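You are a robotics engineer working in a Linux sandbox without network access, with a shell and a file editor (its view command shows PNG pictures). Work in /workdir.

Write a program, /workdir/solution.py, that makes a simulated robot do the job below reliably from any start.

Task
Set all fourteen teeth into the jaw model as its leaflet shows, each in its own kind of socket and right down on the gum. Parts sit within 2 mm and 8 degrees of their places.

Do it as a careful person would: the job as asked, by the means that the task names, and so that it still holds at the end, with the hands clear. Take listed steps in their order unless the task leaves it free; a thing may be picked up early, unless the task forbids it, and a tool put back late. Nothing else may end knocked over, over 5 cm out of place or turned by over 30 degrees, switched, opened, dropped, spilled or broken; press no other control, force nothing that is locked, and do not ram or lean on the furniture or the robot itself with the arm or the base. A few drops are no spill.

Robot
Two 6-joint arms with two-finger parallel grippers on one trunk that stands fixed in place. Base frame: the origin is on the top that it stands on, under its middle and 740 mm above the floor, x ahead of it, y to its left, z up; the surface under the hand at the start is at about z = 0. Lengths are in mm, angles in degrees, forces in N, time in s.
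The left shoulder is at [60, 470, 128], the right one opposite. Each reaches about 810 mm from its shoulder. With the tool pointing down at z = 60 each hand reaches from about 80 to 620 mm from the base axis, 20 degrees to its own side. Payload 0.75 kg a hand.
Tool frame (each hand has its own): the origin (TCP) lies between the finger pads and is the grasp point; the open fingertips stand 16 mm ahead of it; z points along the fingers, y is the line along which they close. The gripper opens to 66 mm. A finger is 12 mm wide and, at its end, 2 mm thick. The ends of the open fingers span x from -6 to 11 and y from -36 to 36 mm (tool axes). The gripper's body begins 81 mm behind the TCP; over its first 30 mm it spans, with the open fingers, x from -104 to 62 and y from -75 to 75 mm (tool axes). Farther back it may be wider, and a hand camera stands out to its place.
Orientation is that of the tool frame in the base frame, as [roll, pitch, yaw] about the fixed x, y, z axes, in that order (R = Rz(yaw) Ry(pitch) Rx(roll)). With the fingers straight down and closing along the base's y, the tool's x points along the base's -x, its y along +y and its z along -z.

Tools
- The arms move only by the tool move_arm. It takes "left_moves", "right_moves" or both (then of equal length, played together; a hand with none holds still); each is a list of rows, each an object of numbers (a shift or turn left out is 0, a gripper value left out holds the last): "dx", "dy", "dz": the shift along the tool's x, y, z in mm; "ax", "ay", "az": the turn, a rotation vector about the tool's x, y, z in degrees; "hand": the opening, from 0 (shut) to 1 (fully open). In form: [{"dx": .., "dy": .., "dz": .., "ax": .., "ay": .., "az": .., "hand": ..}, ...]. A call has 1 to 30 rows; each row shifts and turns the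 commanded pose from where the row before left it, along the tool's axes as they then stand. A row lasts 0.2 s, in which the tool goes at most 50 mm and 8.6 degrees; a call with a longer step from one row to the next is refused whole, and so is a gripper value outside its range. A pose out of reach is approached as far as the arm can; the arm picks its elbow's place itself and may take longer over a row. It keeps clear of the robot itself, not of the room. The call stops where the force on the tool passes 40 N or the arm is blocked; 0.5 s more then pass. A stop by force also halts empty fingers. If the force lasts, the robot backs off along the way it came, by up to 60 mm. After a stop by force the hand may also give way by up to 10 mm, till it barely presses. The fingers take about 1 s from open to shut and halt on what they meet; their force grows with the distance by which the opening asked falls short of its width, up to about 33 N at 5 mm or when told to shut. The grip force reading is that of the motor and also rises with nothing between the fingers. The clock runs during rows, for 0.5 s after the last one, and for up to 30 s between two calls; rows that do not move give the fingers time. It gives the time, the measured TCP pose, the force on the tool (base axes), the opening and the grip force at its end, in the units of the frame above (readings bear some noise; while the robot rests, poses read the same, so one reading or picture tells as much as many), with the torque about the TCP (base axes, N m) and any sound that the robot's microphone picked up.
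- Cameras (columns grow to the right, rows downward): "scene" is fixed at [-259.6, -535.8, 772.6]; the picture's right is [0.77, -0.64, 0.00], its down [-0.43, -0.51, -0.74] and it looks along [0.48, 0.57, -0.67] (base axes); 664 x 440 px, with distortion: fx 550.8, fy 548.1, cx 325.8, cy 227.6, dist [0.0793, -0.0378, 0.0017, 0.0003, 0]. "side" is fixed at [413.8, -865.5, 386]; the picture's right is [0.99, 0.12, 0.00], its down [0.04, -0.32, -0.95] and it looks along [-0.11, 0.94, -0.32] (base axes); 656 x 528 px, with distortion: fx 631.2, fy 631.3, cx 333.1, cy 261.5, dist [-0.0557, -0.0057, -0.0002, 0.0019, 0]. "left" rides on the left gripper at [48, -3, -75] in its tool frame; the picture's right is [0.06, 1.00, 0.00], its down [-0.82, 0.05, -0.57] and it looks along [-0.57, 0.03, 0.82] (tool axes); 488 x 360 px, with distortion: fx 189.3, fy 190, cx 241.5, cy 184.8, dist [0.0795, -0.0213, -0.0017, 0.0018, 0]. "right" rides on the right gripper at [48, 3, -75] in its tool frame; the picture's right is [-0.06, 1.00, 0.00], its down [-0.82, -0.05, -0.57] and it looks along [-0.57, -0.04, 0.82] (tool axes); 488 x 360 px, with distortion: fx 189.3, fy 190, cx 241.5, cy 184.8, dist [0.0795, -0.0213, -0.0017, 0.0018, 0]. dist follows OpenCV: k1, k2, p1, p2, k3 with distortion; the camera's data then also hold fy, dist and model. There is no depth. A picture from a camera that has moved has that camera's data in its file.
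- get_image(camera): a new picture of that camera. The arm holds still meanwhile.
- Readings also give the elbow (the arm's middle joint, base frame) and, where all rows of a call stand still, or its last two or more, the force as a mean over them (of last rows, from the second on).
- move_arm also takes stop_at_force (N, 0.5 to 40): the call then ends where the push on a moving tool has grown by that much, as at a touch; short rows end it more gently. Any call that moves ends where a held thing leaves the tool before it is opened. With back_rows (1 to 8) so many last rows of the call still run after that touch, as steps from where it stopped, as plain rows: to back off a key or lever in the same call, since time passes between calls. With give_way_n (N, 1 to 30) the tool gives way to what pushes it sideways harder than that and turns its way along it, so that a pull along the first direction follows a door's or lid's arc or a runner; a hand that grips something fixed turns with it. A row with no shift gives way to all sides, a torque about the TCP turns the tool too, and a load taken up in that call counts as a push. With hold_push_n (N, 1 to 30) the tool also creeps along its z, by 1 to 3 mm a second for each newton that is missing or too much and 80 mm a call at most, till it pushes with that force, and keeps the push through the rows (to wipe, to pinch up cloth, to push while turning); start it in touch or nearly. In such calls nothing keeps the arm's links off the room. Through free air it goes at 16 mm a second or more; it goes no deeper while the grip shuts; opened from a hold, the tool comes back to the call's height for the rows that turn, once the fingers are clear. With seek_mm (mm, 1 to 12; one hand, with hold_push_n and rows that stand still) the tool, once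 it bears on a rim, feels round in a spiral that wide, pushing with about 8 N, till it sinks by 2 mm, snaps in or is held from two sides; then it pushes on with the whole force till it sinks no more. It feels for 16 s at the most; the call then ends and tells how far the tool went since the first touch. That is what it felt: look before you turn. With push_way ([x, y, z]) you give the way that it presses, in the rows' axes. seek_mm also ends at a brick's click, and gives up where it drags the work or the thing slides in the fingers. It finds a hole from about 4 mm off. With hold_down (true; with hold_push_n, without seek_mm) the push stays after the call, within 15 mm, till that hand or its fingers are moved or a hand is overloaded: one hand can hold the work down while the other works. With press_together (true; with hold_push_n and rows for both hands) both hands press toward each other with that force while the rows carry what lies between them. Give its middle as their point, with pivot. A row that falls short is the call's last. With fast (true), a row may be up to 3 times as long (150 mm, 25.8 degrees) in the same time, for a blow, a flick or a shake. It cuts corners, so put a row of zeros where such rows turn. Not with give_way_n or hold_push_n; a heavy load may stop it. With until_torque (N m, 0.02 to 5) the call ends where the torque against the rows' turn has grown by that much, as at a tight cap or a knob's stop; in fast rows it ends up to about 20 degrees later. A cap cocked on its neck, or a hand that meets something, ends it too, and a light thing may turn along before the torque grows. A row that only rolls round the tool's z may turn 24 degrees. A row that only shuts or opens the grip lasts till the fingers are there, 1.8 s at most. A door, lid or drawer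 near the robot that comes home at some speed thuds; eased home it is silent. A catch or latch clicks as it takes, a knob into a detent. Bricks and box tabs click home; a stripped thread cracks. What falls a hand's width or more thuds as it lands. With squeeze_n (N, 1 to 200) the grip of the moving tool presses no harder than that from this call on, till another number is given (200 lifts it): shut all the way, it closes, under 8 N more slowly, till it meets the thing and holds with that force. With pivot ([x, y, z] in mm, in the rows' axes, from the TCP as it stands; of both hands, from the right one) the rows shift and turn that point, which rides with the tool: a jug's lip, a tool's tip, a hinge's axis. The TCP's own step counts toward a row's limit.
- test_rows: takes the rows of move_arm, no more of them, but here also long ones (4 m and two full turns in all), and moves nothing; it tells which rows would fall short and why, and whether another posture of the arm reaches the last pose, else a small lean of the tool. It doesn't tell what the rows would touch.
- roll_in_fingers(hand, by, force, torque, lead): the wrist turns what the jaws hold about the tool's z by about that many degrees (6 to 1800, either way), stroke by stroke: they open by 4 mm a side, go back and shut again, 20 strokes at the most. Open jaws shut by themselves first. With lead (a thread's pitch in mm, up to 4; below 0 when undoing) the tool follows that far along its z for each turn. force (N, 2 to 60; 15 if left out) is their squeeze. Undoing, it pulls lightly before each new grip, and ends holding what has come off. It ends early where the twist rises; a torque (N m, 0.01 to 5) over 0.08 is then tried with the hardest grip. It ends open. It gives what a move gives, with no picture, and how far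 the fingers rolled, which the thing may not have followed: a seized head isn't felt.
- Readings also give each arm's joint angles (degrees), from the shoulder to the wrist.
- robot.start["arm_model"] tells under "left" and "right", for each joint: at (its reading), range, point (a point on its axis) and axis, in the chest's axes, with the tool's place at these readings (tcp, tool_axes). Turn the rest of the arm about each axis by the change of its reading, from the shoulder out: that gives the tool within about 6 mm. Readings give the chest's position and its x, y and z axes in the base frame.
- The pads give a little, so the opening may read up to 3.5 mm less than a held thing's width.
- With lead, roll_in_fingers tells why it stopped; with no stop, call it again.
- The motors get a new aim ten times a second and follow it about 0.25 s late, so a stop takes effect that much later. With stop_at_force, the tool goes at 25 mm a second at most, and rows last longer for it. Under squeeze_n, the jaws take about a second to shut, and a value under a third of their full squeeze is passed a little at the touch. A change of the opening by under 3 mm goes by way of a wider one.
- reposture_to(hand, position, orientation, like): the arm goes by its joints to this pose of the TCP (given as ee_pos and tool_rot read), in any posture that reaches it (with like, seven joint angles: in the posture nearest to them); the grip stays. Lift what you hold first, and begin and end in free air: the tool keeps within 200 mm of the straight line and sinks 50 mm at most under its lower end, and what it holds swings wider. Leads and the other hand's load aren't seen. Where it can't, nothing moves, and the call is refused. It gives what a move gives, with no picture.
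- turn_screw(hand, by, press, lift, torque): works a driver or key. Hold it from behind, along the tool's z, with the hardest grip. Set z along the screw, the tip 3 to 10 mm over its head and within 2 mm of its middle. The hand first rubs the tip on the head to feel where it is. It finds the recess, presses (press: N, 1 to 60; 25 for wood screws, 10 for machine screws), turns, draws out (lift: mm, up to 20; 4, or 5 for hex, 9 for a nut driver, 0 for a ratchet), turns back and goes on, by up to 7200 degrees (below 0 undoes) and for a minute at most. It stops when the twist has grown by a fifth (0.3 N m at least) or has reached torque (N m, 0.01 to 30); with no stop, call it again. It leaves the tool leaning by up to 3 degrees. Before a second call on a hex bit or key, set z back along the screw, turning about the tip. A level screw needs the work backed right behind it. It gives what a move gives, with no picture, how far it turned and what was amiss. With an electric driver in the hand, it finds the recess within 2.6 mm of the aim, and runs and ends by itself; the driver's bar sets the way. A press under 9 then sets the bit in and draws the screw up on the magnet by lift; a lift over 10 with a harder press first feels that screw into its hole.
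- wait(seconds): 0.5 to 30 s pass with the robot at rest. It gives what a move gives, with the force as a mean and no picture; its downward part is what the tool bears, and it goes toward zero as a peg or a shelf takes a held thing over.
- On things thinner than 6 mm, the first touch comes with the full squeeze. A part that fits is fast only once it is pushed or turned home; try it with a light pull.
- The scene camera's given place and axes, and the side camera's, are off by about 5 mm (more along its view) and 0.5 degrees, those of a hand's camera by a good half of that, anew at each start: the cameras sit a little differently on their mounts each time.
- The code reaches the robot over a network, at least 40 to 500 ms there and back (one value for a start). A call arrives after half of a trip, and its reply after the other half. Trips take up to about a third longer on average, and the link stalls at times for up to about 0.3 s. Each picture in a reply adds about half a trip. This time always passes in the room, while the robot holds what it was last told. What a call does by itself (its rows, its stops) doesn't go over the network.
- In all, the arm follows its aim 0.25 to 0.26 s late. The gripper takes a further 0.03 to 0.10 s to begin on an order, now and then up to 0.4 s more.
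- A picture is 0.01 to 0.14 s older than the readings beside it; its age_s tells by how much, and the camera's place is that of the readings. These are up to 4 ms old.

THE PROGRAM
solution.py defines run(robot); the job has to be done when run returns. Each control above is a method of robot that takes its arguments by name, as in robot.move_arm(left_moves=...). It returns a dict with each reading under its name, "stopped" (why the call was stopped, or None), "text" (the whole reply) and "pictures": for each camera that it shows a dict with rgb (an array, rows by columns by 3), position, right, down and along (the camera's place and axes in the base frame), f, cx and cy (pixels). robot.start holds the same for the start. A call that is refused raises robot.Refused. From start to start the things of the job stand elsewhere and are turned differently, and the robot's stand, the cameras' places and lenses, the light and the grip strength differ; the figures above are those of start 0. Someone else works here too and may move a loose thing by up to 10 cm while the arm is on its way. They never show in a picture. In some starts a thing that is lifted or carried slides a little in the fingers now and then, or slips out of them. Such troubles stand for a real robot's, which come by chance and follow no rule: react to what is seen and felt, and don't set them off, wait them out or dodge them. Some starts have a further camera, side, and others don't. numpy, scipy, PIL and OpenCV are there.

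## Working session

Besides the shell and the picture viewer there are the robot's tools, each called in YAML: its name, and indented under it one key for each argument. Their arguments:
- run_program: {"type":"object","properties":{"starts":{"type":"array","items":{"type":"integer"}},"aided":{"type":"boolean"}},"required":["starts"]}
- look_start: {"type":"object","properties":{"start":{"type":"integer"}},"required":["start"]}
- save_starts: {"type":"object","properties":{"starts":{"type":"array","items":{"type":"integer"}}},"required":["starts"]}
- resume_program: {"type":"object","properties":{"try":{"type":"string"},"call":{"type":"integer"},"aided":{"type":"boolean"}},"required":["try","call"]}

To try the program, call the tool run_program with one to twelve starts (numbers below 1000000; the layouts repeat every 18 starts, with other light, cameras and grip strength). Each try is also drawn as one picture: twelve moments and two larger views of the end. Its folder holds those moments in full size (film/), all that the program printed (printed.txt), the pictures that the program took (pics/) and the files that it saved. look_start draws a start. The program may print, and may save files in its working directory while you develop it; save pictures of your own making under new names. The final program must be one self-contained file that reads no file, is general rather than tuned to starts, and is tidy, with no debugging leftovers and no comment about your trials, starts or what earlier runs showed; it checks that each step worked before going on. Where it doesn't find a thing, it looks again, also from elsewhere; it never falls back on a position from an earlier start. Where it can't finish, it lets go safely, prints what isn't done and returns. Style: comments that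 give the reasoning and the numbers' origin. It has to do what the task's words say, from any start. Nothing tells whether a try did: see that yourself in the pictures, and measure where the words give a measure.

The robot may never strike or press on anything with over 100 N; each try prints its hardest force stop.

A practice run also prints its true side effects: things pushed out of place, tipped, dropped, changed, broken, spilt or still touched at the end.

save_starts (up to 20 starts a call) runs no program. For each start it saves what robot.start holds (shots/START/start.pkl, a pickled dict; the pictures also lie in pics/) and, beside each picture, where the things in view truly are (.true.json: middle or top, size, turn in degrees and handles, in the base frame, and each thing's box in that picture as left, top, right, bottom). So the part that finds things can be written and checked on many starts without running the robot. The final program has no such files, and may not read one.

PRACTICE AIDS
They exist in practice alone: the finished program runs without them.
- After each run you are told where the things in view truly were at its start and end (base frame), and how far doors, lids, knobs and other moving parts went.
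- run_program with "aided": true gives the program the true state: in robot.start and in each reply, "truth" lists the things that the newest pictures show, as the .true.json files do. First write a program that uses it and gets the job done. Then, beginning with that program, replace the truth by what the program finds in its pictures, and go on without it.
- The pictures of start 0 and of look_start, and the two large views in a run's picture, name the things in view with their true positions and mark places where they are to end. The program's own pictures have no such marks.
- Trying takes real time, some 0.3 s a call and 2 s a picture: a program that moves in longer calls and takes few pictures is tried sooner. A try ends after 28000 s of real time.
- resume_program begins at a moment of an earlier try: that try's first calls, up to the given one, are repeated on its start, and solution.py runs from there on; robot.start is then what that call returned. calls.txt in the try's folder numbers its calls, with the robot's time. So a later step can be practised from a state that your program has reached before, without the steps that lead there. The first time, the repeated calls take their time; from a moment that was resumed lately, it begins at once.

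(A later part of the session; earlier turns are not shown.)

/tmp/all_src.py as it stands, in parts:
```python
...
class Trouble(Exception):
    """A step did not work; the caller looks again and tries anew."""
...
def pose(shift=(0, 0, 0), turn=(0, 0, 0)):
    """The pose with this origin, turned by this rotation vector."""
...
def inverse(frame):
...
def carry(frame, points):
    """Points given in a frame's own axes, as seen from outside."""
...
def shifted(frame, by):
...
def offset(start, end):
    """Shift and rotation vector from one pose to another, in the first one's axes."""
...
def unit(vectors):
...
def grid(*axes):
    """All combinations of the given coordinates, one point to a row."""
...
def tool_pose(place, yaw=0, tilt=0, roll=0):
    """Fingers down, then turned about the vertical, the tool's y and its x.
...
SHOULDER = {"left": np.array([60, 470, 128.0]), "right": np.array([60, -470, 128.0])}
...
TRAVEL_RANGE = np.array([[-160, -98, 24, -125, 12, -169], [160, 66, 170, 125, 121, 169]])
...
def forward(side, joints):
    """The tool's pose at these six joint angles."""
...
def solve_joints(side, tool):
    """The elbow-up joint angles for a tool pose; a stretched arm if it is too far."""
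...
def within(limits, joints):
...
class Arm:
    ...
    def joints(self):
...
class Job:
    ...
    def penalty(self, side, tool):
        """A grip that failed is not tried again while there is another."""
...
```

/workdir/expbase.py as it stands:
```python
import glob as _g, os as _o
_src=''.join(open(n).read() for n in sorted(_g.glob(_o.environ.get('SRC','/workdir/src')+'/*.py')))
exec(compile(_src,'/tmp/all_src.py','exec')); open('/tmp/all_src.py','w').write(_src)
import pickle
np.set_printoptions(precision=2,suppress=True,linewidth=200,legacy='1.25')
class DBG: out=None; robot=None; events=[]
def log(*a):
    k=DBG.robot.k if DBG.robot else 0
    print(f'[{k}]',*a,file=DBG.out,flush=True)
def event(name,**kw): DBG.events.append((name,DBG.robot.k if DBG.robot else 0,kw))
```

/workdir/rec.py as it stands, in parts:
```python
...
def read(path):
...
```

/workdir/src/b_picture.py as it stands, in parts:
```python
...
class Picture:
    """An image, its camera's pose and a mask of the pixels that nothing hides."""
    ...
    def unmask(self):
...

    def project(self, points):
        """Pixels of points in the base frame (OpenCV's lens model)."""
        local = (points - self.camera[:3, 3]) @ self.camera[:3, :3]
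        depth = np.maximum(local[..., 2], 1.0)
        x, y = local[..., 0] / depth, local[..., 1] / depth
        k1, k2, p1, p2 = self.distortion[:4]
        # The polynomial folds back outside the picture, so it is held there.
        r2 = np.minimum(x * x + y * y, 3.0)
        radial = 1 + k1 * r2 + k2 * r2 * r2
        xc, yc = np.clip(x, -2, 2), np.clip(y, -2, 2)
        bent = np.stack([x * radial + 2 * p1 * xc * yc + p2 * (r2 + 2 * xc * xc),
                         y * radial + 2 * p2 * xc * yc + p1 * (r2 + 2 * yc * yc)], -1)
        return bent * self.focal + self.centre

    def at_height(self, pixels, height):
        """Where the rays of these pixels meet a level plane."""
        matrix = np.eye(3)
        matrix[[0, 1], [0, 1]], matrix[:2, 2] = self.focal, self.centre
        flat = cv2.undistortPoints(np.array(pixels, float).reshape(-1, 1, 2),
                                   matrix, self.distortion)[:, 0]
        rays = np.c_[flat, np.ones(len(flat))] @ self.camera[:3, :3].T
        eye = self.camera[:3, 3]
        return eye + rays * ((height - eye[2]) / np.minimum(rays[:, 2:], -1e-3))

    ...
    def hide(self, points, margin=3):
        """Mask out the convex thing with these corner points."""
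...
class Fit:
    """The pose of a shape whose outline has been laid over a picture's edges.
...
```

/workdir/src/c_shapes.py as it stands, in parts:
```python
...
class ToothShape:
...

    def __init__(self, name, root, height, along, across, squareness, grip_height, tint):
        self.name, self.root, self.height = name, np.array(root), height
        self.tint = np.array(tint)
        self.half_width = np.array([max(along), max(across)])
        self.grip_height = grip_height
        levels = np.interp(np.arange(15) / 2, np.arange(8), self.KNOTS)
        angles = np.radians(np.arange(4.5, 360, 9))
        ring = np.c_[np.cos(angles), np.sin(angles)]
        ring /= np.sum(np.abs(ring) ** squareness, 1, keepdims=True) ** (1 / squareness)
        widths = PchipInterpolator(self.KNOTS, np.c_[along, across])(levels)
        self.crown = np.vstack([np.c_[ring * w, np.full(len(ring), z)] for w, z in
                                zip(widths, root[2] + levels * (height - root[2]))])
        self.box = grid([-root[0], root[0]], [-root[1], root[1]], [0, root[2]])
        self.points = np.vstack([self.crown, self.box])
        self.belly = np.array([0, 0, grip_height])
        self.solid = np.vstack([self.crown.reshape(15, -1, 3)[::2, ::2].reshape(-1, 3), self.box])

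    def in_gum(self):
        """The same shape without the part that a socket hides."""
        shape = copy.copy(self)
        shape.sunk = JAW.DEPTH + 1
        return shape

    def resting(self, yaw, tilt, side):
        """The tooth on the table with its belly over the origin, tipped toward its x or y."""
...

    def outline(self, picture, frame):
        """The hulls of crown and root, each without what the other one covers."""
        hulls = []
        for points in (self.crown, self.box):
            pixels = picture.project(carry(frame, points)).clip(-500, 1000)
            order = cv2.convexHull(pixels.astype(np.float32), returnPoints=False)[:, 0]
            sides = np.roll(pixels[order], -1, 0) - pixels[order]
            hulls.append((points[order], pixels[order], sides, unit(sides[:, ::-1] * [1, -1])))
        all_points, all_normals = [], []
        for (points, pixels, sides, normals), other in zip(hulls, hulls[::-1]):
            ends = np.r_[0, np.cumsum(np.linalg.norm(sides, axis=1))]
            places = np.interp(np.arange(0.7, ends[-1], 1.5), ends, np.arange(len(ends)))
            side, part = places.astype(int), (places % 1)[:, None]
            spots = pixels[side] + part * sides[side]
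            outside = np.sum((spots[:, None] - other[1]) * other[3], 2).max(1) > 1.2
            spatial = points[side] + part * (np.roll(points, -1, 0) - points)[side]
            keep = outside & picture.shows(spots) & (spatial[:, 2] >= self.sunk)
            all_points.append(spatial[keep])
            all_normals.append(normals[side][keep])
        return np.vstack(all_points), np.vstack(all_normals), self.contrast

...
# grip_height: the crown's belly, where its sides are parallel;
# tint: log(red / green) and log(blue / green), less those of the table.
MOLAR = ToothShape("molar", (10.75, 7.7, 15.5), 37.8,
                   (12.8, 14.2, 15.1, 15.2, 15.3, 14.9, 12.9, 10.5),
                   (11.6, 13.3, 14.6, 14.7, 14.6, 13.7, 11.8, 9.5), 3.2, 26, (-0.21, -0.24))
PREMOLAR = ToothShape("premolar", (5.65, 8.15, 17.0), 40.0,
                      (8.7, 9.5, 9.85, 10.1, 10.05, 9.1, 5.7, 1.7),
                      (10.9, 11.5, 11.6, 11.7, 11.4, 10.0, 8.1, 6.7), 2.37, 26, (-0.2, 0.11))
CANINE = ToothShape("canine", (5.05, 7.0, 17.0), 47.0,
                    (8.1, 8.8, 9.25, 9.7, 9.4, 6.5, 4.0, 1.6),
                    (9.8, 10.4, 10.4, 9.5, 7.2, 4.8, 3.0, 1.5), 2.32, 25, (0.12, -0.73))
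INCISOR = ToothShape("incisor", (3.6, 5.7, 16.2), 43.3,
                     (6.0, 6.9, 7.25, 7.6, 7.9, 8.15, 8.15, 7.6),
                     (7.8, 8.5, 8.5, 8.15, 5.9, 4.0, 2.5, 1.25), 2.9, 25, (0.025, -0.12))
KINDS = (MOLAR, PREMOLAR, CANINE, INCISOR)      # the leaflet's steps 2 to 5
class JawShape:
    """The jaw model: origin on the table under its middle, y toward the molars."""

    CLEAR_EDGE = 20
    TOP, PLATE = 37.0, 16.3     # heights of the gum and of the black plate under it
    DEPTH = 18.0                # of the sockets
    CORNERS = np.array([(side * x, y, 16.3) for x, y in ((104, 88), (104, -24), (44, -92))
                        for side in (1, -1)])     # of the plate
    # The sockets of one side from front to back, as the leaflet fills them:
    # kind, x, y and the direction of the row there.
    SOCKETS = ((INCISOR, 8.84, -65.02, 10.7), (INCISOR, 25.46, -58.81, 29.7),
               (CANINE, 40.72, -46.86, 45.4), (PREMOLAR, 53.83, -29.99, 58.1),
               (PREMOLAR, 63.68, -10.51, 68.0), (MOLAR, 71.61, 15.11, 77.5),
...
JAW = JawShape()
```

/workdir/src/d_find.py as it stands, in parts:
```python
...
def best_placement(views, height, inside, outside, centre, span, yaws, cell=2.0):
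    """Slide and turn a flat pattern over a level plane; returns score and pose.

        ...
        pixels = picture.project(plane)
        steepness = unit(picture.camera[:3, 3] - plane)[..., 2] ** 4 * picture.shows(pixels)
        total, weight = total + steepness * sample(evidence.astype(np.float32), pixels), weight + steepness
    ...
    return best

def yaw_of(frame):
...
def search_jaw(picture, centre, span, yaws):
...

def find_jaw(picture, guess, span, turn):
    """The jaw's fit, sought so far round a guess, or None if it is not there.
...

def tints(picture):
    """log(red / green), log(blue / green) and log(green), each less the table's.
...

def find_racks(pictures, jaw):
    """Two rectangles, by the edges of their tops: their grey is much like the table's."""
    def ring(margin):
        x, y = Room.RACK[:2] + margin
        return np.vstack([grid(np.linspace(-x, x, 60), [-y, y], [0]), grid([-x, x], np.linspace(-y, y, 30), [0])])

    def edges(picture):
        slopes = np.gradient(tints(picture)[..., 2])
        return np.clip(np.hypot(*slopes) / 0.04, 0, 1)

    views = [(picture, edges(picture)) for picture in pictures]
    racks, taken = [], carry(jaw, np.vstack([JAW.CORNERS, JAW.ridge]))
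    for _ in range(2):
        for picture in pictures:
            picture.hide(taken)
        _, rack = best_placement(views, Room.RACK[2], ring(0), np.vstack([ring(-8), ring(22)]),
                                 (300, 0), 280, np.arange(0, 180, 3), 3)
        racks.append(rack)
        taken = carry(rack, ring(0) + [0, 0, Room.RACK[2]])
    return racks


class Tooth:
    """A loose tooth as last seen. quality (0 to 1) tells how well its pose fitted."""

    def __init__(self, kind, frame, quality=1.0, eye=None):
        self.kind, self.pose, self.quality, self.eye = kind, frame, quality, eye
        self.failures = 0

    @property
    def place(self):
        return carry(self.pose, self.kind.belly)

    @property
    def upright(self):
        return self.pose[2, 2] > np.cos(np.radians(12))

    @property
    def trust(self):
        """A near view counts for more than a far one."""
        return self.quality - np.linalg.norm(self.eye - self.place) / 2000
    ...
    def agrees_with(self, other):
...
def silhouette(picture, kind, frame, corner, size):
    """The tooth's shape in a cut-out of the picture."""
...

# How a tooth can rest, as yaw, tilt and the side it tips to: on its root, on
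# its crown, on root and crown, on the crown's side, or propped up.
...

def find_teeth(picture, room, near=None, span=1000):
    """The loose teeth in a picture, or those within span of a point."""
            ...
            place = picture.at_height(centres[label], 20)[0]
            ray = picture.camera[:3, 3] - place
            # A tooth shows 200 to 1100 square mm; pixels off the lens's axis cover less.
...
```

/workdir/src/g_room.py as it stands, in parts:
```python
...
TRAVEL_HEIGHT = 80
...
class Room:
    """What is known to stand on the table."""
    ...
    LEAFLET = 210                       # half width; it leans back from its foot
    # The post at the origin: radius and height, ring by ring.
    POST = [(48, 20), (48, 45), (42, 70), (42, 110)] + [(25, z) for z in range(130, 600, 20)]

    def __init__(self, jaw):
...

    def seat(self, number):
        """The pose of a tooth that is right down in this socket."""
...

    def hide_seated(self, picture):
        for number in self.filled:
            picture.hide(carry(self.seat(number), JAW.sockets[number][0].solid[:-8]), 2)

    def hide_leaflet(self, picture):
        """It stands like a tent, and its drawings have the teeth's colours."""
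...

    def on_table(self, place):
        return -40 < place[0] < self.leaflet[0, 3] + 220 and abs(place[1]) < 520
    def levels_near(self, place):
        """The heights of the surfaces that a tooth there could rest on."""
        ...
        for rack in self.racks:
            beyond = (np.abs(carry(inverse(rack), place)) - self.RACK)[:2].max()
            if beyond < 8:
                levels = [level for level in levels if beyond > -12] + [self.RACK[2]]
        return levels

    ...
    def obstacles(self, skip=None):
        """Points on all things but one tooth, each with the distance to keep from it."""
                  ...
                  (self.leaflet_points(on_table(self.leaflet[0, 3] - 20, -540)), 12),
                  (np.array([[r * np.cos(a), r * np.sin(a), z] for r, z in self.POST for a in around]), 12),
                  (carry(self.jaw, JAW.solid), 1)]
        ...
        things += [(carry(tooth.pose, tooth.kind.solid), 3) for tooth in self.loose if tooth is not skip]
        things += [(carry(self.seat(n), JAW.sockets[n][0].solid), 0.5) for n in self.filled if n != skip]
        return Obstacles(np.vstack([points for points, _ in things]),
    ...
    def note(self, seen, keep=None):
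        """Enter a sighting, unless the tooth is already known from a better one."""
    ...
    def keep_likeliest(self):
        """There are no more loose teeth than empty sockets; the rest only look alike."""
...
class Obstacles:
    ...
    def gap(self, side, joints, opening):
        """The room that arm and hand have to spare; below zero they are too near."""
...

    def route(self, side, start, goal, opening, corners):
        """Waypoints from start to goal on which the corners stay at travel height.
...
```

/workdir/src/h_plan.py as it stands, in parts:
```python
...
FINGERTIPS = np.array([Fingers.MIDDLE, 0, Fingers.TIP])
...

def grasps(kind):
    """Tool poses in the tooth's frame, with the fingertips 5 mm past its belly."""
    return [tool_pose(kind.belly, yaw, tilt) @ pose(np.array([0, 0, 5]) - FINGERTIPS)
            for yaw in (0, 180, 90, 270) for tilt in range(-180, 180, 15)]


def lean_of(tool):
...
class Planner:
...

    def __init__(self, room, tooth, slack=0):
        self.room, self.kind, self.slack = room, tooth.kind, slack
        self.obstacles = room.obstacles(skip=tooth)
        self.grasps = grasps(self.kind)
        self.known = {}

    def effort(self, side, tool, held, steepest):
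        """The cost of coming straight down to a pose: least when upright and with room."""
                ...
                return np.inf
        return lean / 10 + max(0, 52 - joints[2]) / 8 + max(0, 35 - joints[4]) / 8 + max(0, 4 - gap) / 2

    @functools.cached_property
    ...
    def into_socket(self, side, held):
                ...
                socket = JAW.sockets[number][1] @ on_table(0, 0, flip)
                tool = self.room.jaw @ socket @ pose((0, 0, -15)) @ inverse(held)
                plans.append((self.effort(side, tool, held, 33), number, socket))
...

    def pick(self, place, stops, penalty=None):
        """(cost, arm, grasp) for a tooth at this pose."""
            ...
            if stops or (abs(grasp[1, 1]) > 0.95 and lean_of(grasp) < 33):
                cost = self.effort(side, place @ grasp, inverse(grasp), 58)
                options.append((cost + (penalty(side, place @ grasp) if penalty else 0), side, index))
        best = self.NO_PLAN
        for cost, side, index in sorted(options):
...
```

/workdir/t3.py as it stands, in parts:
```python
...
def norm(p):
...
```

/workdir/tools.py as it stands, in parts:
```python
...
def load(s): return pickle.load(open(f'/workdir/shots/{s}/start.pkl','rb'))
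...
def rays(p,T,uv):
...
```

View /workdir/v/show.png

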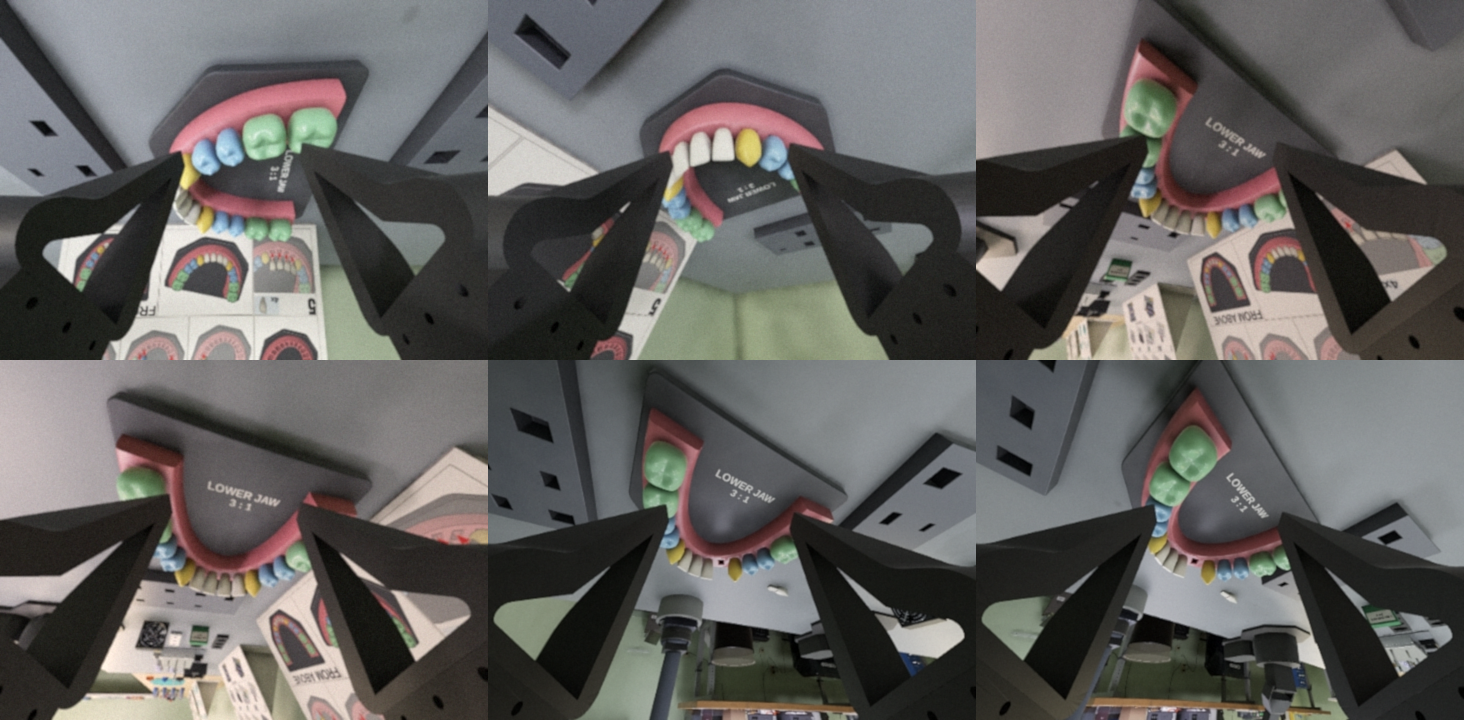

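```bash
cd /workdir; cp -r src src_014; cat > edit.py <<'EOF'
def sub(f,a,b):
    p='/workdir/src/'+f; s=open(p).read(); assert s.count(a)==1,(f,a[:60],s.count(a)); open(p,'w').write(s.replace(a,b))
def between(f,a,z,b):
    """replace from the start of a up to (not including) z"""
    p='/workdir/src/'+f; s=open(p).read(); assert s.count(a)==1,(f,a[:60],s.count(a)); i=s.index(a); j=s.index(z,i) if z else len(s); open(p,'w').write(s[:i]+b+s[j:])
EOF
python - <<'EOF'
from edit import *
# ---- pictures
sub('b_picture.py','''    def project(self, points):''','''    def copy(self):
        """The same picture with a mask of its own."""
        twin = copy.copy(self)
        twin.clear = self.clear.copy()
        return twin

    @property
    def eye(self):
        return self.camera[:3, 3]

    def project(self, points):''')
sub('b_picture.py','''        eye = self.camera[:3, 3]
        return eye + rays * ((height - eye[2]) / np.minimum(rays[:, 2:], -1e-3))''','''        return self.eye + rays * ((height - self.eye[2]) / np.minimum(rays[:, 2:], -1e-3))''')
sub('b_picture.py','local = (points - self.camera[:3, 3]) @','local = (points - self.eye) @')
# ---- shapes
sub('c_shapes.py','''    def __init__(self, name, root, height, along, across, squareness, grip_height, tint):
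        self.name, self.root, self.height = name, np.array(root), height
        self.tint = np.array(tint)
        self.half_width = np.array([max(along), max(across)])
        self.grip_height = grip_height
''','''    def __init__(self, name, root, height, along, across, squareness, grip_height, tint, rests):
        self.name, self.root, self.height = name, np.array(root), height
        self.tint, self.rests = np.array(tint), rests
''')
sub('c_shapes.py','shape.sunk = JAW.DEPTH + 1','shape.sunk = JAW.DEPTH + 3')
sub('c_shapes.py','''# tint: log(red / green) and log(blue / green), less those of the table.''','''# tint: log(red / green) and log(blue / green), less those of the table;
# rests: the tilts at which it can lie, and whether tipped toward its x (0) or y (90).''')
sub('c_shapes.py','3.2, 26, (-0.21, -0.24))','3.2, 26, (-0.21, -0.24),\n                   ((72, 90), (90, 90), (79, 0), (90, 0), (180, 0)))')
sub('c_shapes.py','2.37, 26, (-0.2, 0.11))','2.37, 26, (-0.2, 0.11),\n                      ((80, 0), (86, 90)))')
sub('c_shapes.py','2.32, 25, (0.12, -0.73))','2.32, 25, (0.12, -0.73),\n                    ((82, 0), (88, 90)))')
sub('c_shapes.py','2.9, 25, (0.025, -0.12))','2.9, 25, (0.025, -0.12),\n                     ((85, 0), (91, 90)))')
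sub('c_shapes.py','    DEPTH = 18.0                # of the sockets\n','    DEPTH = 16.0                # by which a tooth sinks until its crown is on the gum\n    filled = ()                 # numbers of the sockets that hold a tooth\n')
sub('c_shapes.py','''    def outline(self, picture, frame):
        """The gum's silhouette (pink against the rest) and the sockets' dark rims."""
''','''    def holding(self, filled):
        shape = copy.copy(self)
        shape.filled = filled
        return shape

    def seat(self, frame, number):
        """The pose of a tooth that is right down in this socket."""
        return frame @ self.sockets[number][1] @ pose((0, 0, -self.DEPTH))

    def hide_teeth(self, picture, frame, numbers):
        for number in numbers:
            picture.hide(carry(self.seat(frame, number), self.sockets[number][0].solid[:-8]), 2)

    def outline(self, picture, frame):
        """The gum's silhouette (pink against the rest) and the sockets' dark rims."""
        picture = picture.copy()
        self.hide_teeth(picture, frame, self.filled)
''')
# ---- finding
sub('d_find.py','unit(picture.camera[:3, 3] - plane)','unit(picture.eye - plane)')
between('d_find.py','def find_jaw(','def tints(','''def find_jaw(picture, guess, span, turn, filled=()):
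    """The jaw's fit, sought so far round a guess, or None if it is not there.

    The arch looks much the same after a small turn, so the fit sets out from several."""
    _, rough = search_jaw(picture, guess[:2, 3], span, yaw_of(guess) + np.arange(-turn, turn + 1, 3))
    fits = [Fit(picture, JAW.holding(filled), start, (8, 8, 8, 4, 4, 4), (14, 14, 10, 8, 5, 3, 2, 2),
                pivot=shifted(start, (0, 0, JAW.TOP)))
            for start in (rough @ on_table(0, 0, yaw) for yaw in (0, -6, 6, -12, 12))]
    best = max(fits, key=lambda fit: fit.share)
    return best if best.share > 0.7 and best.count > 60 else None


def find_seated(picture, jaw, number, filled):
    """How far the tooth in a socket stands above its seat.

    Returns infinity if the socket shows no tooth, and None if it is hidden."""
    def distance(socket):
        return np.linalg.norm(JAW.seat(jaw, socket)[:3, 3] - picture.eye)

    picture, seat = picture.copy(), JAW.seat(jaw, number)
    JAW.hide_teeth(picture, jaw, [n for n in filled if n != number and distance(n) < distance(number) + 3])
    shape = JAW.sockets[number][0].in_gum()
    if len(shape.outline(picture, seat)[0]) < 25:
        return None
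    for height in (0, 4, 8, 12):
        fit = Fit(picture, shape, shifted(seat, (0, 0, height)), (0.4, 0.4, 2, 0.6, 0.6, 1), (3, 2, 2))
        if fit.share > (0.85 if height else 0.75) and fit.count > 18:
            return offset(seat, fit.pose)[2]
    return np.inf


''')
between('d_find.py','def find_racks(','    @property\n    def place','''def find_racks(pictures, jaw):
    """Two racks, by their seven dark holes: their grey is much like the table's."""
    def holes_in(picture):
        brightness = tints(picture)[..., 2]
        return np.clip(cv2.morphologyEx(brightness, cv2.MORPH_BLACKHAT, np.ones((31, 31))), 0, 0.5)

    holes = np.vstack([grid([-75, -25, 25, 75], [25], [0]), grid([-75, -25, 25], [-25], [0])])
    inside = (holes[:, None] + grid([-3, 0, 3], [-2, 2], [0])).reshape(-1, 3)
    outside = (holes[:, None] + grid([-18, 18], [-18, 0, 18], [0])).reshape(-1, 3)
    views = [(picture.copy(), holes_in(picture)) for picture in pictures]
    racks, taken = [], carry(jaw, np.vstack([JAW.CORNERS, JAW.ridge]))
    for _ in range(2):
        for picture, _ in views:
            picture.hide(taken)
        _, rack = best_placement(views, Room.RACK[2], inside, outside, (300, 0), 380, np.arange(0, 360, 4), 3)
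        racks.append(rack)
        taken = carry(rack, grid([-1, 1], [-1, 1], [1]) * Room.RACK)
    return racks


class Tooth:
    """A loose tooth, or one reading of how it rests.

    wobble is how far its tilt may be off, oddity how unusual it is to rest
    so, and quality (0 to 1) how well the pose fitted the picture from eye."""

    def __init__(self, kind, frame, wobble=1, oddity=0):
        self.kind, self.pose, self.wobble, self.oddity = kind, frame, wobble, oddity
        self.quality, self.eye = 0.7, self.place + [0, 0, 150]
        self.rivals = []        # the next best readings of the same picture
        self.failures = 0       # attempts to pick it up

    def fitted(self, picture, spread, turn, reaches, shift=(0, 0, 0)):
        """This reading, adjusted to a picture in which it may be off by so much."""
        fit = Fit(picture, self.kind, shifted(self.pose, shift), (spread, spread, 1.5, self.wobble, self.wobble, turn),
                  reaches, pivot=pose(self.place + shift))
        tooth = copy.copy(self)
        tooth.pose, tooth.eye = fit.pose, picture.eye
        tooth.quality = fit.share * min(1, 0.5 + fit.count / 40)
        return tooth

''')
between('d_find.py','# How a tooth can rest','def find_teeth(','''def ways_to_rest(kind):
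    """Upright; lying; propped up against something, which is the least likely."""
    def turned(step, tilt, side, wobble, oddity):
        return [Tooth(kind, kind.resting(yaw, tilt, side), wobble, oddity)
                for yaw in range(0, 360 if tilt % 180 else 180, step)]

    return (turned(20, 0, 0, 1, 0),
            [tooth for tilt, side in kind.rests for tooth in turned(20, tilt, side, 2.5, 1 + tilt // 180)],
            [tooth for tilt, side in grid([25, 55, 110], [0, 90]) for tooth in turned(30, tilt, side, 9, 3)])


RESTING = {kind: ways_to_rest(kind) for kind in KINDS}


def identify(picture, kind, blob, room):
    """The pose that best explains a patch of a tooth's colour.

    Every way to rest, on every surface there, is first judged by its overlap
    with the patch; the most promising ones are then fitted to the edges."""
    left, top, width, height = cv2.boundingRect(blob)
    corner = np.maximum(np.array([left, top]) - 15, 0)
    window = np.s_[corner[1]:top + height + 15, corner[0]:left + width + 15]
    patch, clear = blob[window], picture.clear[window]
    centre = np.argwhere(patch).mean(0)[::-1] + corner
    ray = picture.at_height(centre, 0)[0] - picture.eye
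    levels = [level for level in room.LEVELS if level in room.levels_near(picture.at_height(centre, level + 15)[0])]

    def overlap(tooth):
        shape = silhouette(picture, kind, tooth.pose, corner, patch.shape) & clear
        return np.count_nonzero(shape & patch) / np.count_nonzero(shape | patch)

    def on_ray(tooth, level):
        middle = carry(tooth.pose, kind.belly - [0, 0, 3])
        there = picture.eye + ray * (level + middle[2] - picture.eye[2]) / ray[2]
        return Tooth(kind, shifted(tooth.pose, there - middle), tooth.wobble, tooth.oddity + (level > 0))

    found = []
    for ways, count in zip(RESTING[kind], (4, 12, 6)):
        guesses = sorted((on_ray(way, level) for way in ways for level in levels), key=overlap, reverse=True)
        for guess in guesses[:count]:
            if overlap(guess) > 0.35:
                tooth = guess.fitted(picture, 5, 10, (5, 4, 3, 2, 2))
                # In doubt the plainer explanation wins, and from afar there is more doubt.
                tooth.quality = (tooth.quality + overlap(tooth)) / 2 - tooth.oddity * np.linalg.norm(ray) / 6000
                found.append(tooth)
        if any(tooth.quality > 0.92 for tooth in found):
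            break
    found.sort(key=lambda tooth: -tooth.quality)
    if found:
        found[0].rivals = found[1:8]
    return found[0] if found else None


def best_reading(readings, pictures):
    """The reading of a tooth that fits all pictures best, its score and its lead over unlike ones."""
    scored = []
    for reading in readings:
        fits = [reading.fitted(picture, 2.5, 4, (5, 4, 3, 2, 2)) for picture in pictures]
        scored.append((np.mean([fit.quality for fit in fits]) - 0.025 * reading.oddity,
                       max(fits, key=lambda fit: fit.quality)))
    score, best = max(scored, key=lambda entry: entry[0])
    return best, score, score - max((other for other, tooth in scored if not best.agrees_with(tooth)), default=0)


''')
sub('d_find.py','ray = picture.camera[:3, 3] - place','ray = picture.eye - place')
# ---- room
between('g_room.py','    def seat(self, number):','    def hide_leaflet','''    def hide_seated(self, picture):
        JAW.hide_teeth(picture, self.jaw, self.filled)

''')
sub('g_room.py','carry(self.seat(n), JAW.sockets[n][0].solid)','carry(JAW.seat(self.jaw, n), JAW.sockets[n][0].solid)')
sub('g_room.py','''            beyond = (np.abs(carry(inverse(rack), place)) - self.RACK)[:2].max()
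            if beyond < 8:
                levels = [level for level in levels if beyond > -12] + [self.RACK[2]]
''','''            if (np.abs(carry(inverse(rack), place)) - self.RACK)[:2].max() < 8:
                levels.append(self.RACK[2])
''')
sub('g_room.py','''    # The post at the origin: radius and height, ring by ring.
    POST = [(48, 20), (48, 45), (42, 70), (42, 110)] + [(25, z) for z in range(130, 600, 20)]
''','''    # The post at the origin and the arms' feet: y, radius and height, ring by ring.
    ROUND_THINGS = ([(0, 48, 20), (0, 48, 45), (0, 42, 70), (0, 42, 110)] + [(0, 25, z) for z in range(130, 600, 20)])
    FEET = [(y, 50, z) for y in (-470, 470) for z in range(30, 200, 25)]
''')
sub('g_room.py','''(np.array([[r * np.cos(a), r * np.sin(a), z] for r, z in self.POST for a in around]), 12),''','''(np.array([[(60 if y else 0) + r * np.cos(a), y + r * np.sin(a), z]
                             for y, r, z in self.ROUND_THINGS + self.FEET for a in around]), 12),''')
sub('g_room.py','''    def on_table(self, place):''','''    def before_leaflet(self, eye, point):
        """Whether the leaflet, white and gaudy, is the background of a tooth seen from eye."""
        top = point + [0, 0, 25]
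        x, y, _ = carry(inverse(self.leaflet), eye + (top - eye) * eye[2] / (eye[2] - top[2]))
        return x > -8 and abs(y) < self.LEAFLET + 15

    def on_table(self, place):''')
between('g_room.py','    def route(self',None,'''    def route(self, side, start, goal, opening, corners, dice):
        """Waypoints from start to goal on which the corners stay at travel height.

        If the straight way in joint angles is not free, it goes higher, and at
        last it tries detours at random, the shortest first."""
        def lowest(joints):
            return carry(forward(side, joints), corners)[:, 2].min()

        def raised(joints, by, inward):
            tool = forward(side, joints)
            toward = unit((SHOULDER[side] - tool[:3, 3]) * [1, 1, 0])
            return solve_joints(side, shifted(tool, by * (inward * toward + [0, 0, 1])))

        def length(step):
            return np.linalg.norm(step * [1, 1, 1, 0.5, 0.5, 0.3])

        def ways():
            yield []
            for by, inward in itertools.product((20, 50, 100), (0.4, 0)):
                yield [raised(start, by, inward), raised(goal, by, inward)]
            for parts, spread in (([0.5], 12), ([0.5], 25), ([0.2, 0.8], 18)):
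                along = start + np.outer(parts, goal - start)
                detours = along + dice.normal((0, -spread, 0, 0, 0, 0), spread, (80, *along.shape))
                yield from map(list, sorted(detours, key=lambda way: length(way - along)))

        # An end that is already a little too near or too low is no reason to refuse.
        floor = min(TRAVEL_HEIGHT, lowest(start)) - 3
        least = min(0, self.gap(side, start, opening), max(-5, self.gap(side, goal, opening))) - 3
        for way in ways():
            if all(within(TRAVEL_RANGE, q) and lowest(q) > floor for q in way):
                stops = [start] + way + [goal]
                steps = [q for a, b in zip(stops, stops[1:]) for q in np.linspace(a, b, 2 + int(length(b - a) / 2.5))]
                if all(lowest(q) > floor for q in steps) and all(self.gap(side, q, opening) > least for q in steps):
                    return stops[1:]
        return None


''')
# ---- planner
sub('h_plan.py','''def grasps(kind):
    """Tool poses in the tooth's frame, with the fingertips 5 mm past its belly."""
    return [tool_pose(kind.belly, yaw, tilt) @ pose(np.array([0, 0, 5]) - FINGERTIPS)
            for yaw in (0, 180, 90, 270) for tilt in range(-180, 180, 15)]
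''','''def grasps(kind, endwise):
    """Tool poses in the tooth's frame, with the fingertips 5 mm past its belly.

    A tooth that lies along a wall leaves no room beside it, but can be taken by its ends."""
    tips = pose(np.array([0, 0, 5]) - FINGERTIPS)
    poses = [tool_pose(kind.belly, yaw, tilt) @ tips for yaw in (0, 180, 90, 270) for tilt in range(-180, 180, 15)]
    if endwise:
        poses += [pose((0, 0, kind.height / 2), (end, 0, 0)) @ tool_pose((0, 0, 0), 0, tilt) @ tips @ pose((x, 0, 0))
                  for end in (90, -90) for tilt in range(-180, 180, 15) for x in (-3, 0, 3)]
    return poses
''')
sub('h_plan.py','''    def __init__(self, room, tooth, slack=0):
        self.room, self.kind, self.slack = room, tooth.kind, slack
        self.obstacles = room.obstacles(skip=tooth)
        self.grasps = grasps(self.kind)
''','''    def __init__(self, room, tooth, failed, slack, endwise=False):
        self.room, self.kind, self.failed, self.slack = room, tooth.kind, failed, slack
        self.obstacles = room.obstacles(skip=tooth)
        self.grasps = grasps(self.kind, endwise)
''')
sub('h_plan.py','''        return lean / 10 + max(0, 52 - joints[2]) / 8 + max(0, 35 - joints[4]) / 8 + max(0, 4 - gap) / 2
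''','''        # What has failed is not tried again while there is another way.
        tried = sum(side == arm and np.linalg.norm(offset(tool, other)) < 14 for arm, other in self.failed)
        return lean / 10 + (max(0, 52 - joints[2]) + max(0, 35 - joints[4])) / 8 + max(0, 4 - gap) / 2 + 5 * tried
''')
sub('h_plan.py','tool = self.room.jaw @ socket @ pose((0, 0, -15)) @ inverse(held)','tool = self.room.jaw @ socket @ pose((0, 0, -JAW.DEPTH)) @ inverse(held)')
sub('h_plan.py','    def pick(self, place, stops, penalty=None):','    def pick(self, place, stops):')
sub('h_plan.py','''                cost = self.effort(side, place @ grasp, inverse(grasp), 58)
                options.append((cost + (penalty(side, place @ grasp) if penalty else 0), side, index))
''','''                options.append((self.effort(side, place @ grasp, inverse(grasp), 58), side, index))
''')
EOF
cat > src/i_load.py <<'EOF'
class Load:
    """A tooth in the fingers; held is its pose in the tool frame.

    It can slide in the fingers and pivot between their pads. Over the jaw it
    lies in shadow and in front of its like, so a large change seen there is
    only a reason to measure it again over the bare table."""

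    def __init__(self, tooth, tool, stops):
        self.tooth, self.kind, self.origin, self.stops = tooth, tooth.kind, tool, stops
        self.misses = self.measures = self.goes = 0
        self.known = False      # whether held can be relied on
        # The flat pads centre the tooth and turn it square to themselves.
        held = inverse(tool) @ tooth.pose
        axis = np.abs(held[1, :3]).argmax()
        self.middle = self.kind.belly if axis < 2 else np.array([0, 0, self.kind.height / 2])
        across = held[:3, axis] * np.sign(held[1, axis])
        square = pose(carry(held, self.middle) * [1, 0, 1], np.degrees(np.cross(across, [0, 1, 0])))
        self.as_gripped = square @ shifted(held, -held[:3, 3]) @ pose(-self.middle)
        self.held = self.measured = self.as_gripped

    def best_fit(self, picture, tool, starts, wobble):
        """Each start is a slide along the tool's x and z and a pitch, from the last measure."""
        whole = copy.copy(picture)
        whole.unmask()
        middle = pose(carry(self.measured, self.middle))
        fits = []
        for x, z, pitch in starts:
            pivot = tool @ middle @ pose((x, 0, z))
            guess = pivot @ pose(turn=(0, pitch, 0)) @ inverse(middle) @ self.measured
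            fits.append(Fit(whole, self.kind, guess, (0.6, 0.6, 1.5, 1, wobble, 2), (3, 3, 2, 2), pivot))
        best = max(fits, key=lambda fit: fit.share)
        return best.share, inverse(tool) @ best.pose

    def near_and_far(self, picture, tool):
        """The best fit if it has at most slid a little, and the best one if it has been knocked."""
        far = near = self.best_fit(picture, tool, [(0, 0, 0), (0, 3, 0)], 0.7 * self.tooth.wobble)
        if near[0] < 0.84:
            pitches = [-60, -45, -33, -22, -13, -6, 0, 6, 13, 22, 33, 45, 60]
            far = self.best_fit(picture, tool, grid([-4, 0, 4], [0, 6], pitches), 3)
        log(' inhand', round(near[0], 2), offset(self.measured, near[1]), *([] if far is near else ['alt', round(far[0], 2), offset(self.measured, far[1])]))  #dbg
        return near, far

    def measure(self, picture, tool):
        near, far = self.near_and_far(picture, tool)
        self.held = self.measured = far[1] if far[0] > max(near[0] + 0.06, 0.72) else near[1]
        self.known = True
        self.measures += 1

    def check(self, picture, tool):
        near, far = self.near_and_far(picture, tool)
        # Each false alarm makes the next one need more.
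        if far[0] > max(near[0] + 0.04 + 0.06 * self.measures, 0.68):
            self.known = False
            raise Trouble(f"the {self.kind.name} seems to have shifted in the fingers")
        if near[0] > 0.72:
            self.held = near[1]


EOF
cat > t15.py <<'EOF'
from expbase import *
import time
def P(d): p=Picture.__new__(Picture); p.__dict__.update(d); return p
for name,ps,jaw,leaf,truth in pickle.load(open('surveys.pkl','rb')):
    ps=[P(d) for d in ps]; t=time.time(); racks=find_racks(ps,jaw); t1=time.time()
    R=Room(jaw); R.leaflet=leaf; R.racks=racks
    for p in ps:
        for th in find_teeth(p,R): R.note(th)
    R.keep_likeliest(); T=[t for t in truth if t['name'].endswith('tooth')]; out=[]
    for tt in T:
        th=min((x for x in R.loose if tt['name'].startswith(x.kind.name)),key=lambda x:np.linalg.norm(x.place[:2]-tt['centre'][:2]))
        e=np.linalg.norm(th.place[:2]-tt['centre'][:2]); tl=180-lean_of(th.pose)
        if e>9 or tt['tilt'] or tl>8: out.append((th.kind.name[0],round(e),tt['tilt'],round(tl),round(th.quality,2)))
    print(name,[(*q[:2,3].round(),round(yaw_of(q))) for q in racks],round(t1-t,1),round(time.time()-t1,1),len(R.loose),out)
EOF
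python t15.py
```

```text
013_start4 [(312.0, -189.0, 0), (306.0, 213.0, 0)] 0.5 5.8 14 []
013_start5 [(309.0, -192.0, 0), (312.0, 207.0, 0)] 0.5 4.8 14 []
014_start0 [(309.0, 156.0, 0), (306.0, -240.0, 0)] 0.5 6.3 14 []
014_start1 [(306.0, 207.0, 0), (309.0, -192.0, 0)] 0.4 5.0 14 [('i', 5, 85, 85, 0.84)]
014_start10 [(306.0, 207.0, 0), (357.0, -180.0, 8)] 0.4 4.4 14 [('i', 7, 85, 84, 0.79), ('m', 8, 71, 92, 0.85)]
014_start3 [(312.0, 210.0, 0), (312.0, -189.0, 0)] 0.4 5.2 14 [('m', 6, 71, 76, 0.87)]
014_start7 [(315.0, -87.0, 0), (342.0, 309.0, 4)] 0.5 5.7 13 [('p', 263, 0, 0, 0.94), ('m', 3, 9, 0, 0.91), ('i', 9, 0, 0, 0.93), ('p', 9, 0, 0, 0.95), ('m', 9, 0, 1, 0.97), ('m', 10, 0, 1, 0.92)]
014_start9 [(312.0, 207.0, 0), (309.0, -192.0, 0)] 0.5 4.8 14 []
```

```bash
cd /workdir; cat src/j_job.py | grep -n "def \|^class"; sed -n '/def place/,/^def colour_masks/p' src/d_find.py
```

```text
3:class Job:
9:    def __init__(self, robot):
21:    def corners(self, arm):
27:    def rise(self, arm):
33:    def travel(self, arm, tool, obstacles=None):
41:    def hover(self, arm, tool):
45:    def park(self, arm):
49:    def use(self, side):
55:    def look_at(self, arm, point, spot, vary=0, skip=None, slant=0):
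79:    def sides_for(self, point):
85:    def measure_mount(self, arm):
96:    def overview(self):
105:    def calibrate_arms(self, mounts):
128:    def prepare(self):
149:    def survey(self, vary=0):
169:    def search(self, point):
182:    def examine(self, tooth):
211:    def penalty(self, side, tool):
216:    def fetch(self, tooth):
231:    def pick_up(self, arm, tooth, grasp):
273:    def see_load(self, arm):
283:    def deliver(self):
303:    def let_go(self, arm):
308:    def put_down(self, arm, place):
327:    def sight_socket(self, arm, socket, mouth, rough=False):
342:    def find_jaw_again(self, picture):
349:    def overview_with_load(self):
355:    def insert(self, arm, number, socket):
358:        def stroke(height, rise):
361:        def root():
406:    def choose(self, kind):
413:    def step(self, kind):
432:    def work(self):
457:def run(robot):
    def place(self):
        return carry(self.pose, self.kind.belly)

    @property
    def upright(self):
        return self.pose[2, 2] > np.cos(np.radians(12))

    @property
    def trust(self):
        """A near view counts for more than a far one."""
        return self.quality - np.linalg.norm(self.eye - self.place) / 2000

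    def may_be(self, other):
        """Whether two sightings can be of one tooth: each is least sure along its ray."""
        def off_ray(seen, place):
            return np.linalg.norm(np.cross(unit(seen.place - seen.eye), place - seen.eye))

        return (self.kind is other.kind and np.linalg.norm(self.place - other.place) < 40
                and min(off_ray(self, other.place), off_ray(other, self.place)) < 15)

    def agrees_with(self, other):
        turns = [np.linalg.norm(offset(self.pose, other.pose @ on_table(0, 0, yaw))[3:]) for yaw in (0, 180)]
        return min(turns) < 18 and np.linalg.norm(self.place - other.place) < 9


def colour_masks(picture):
```

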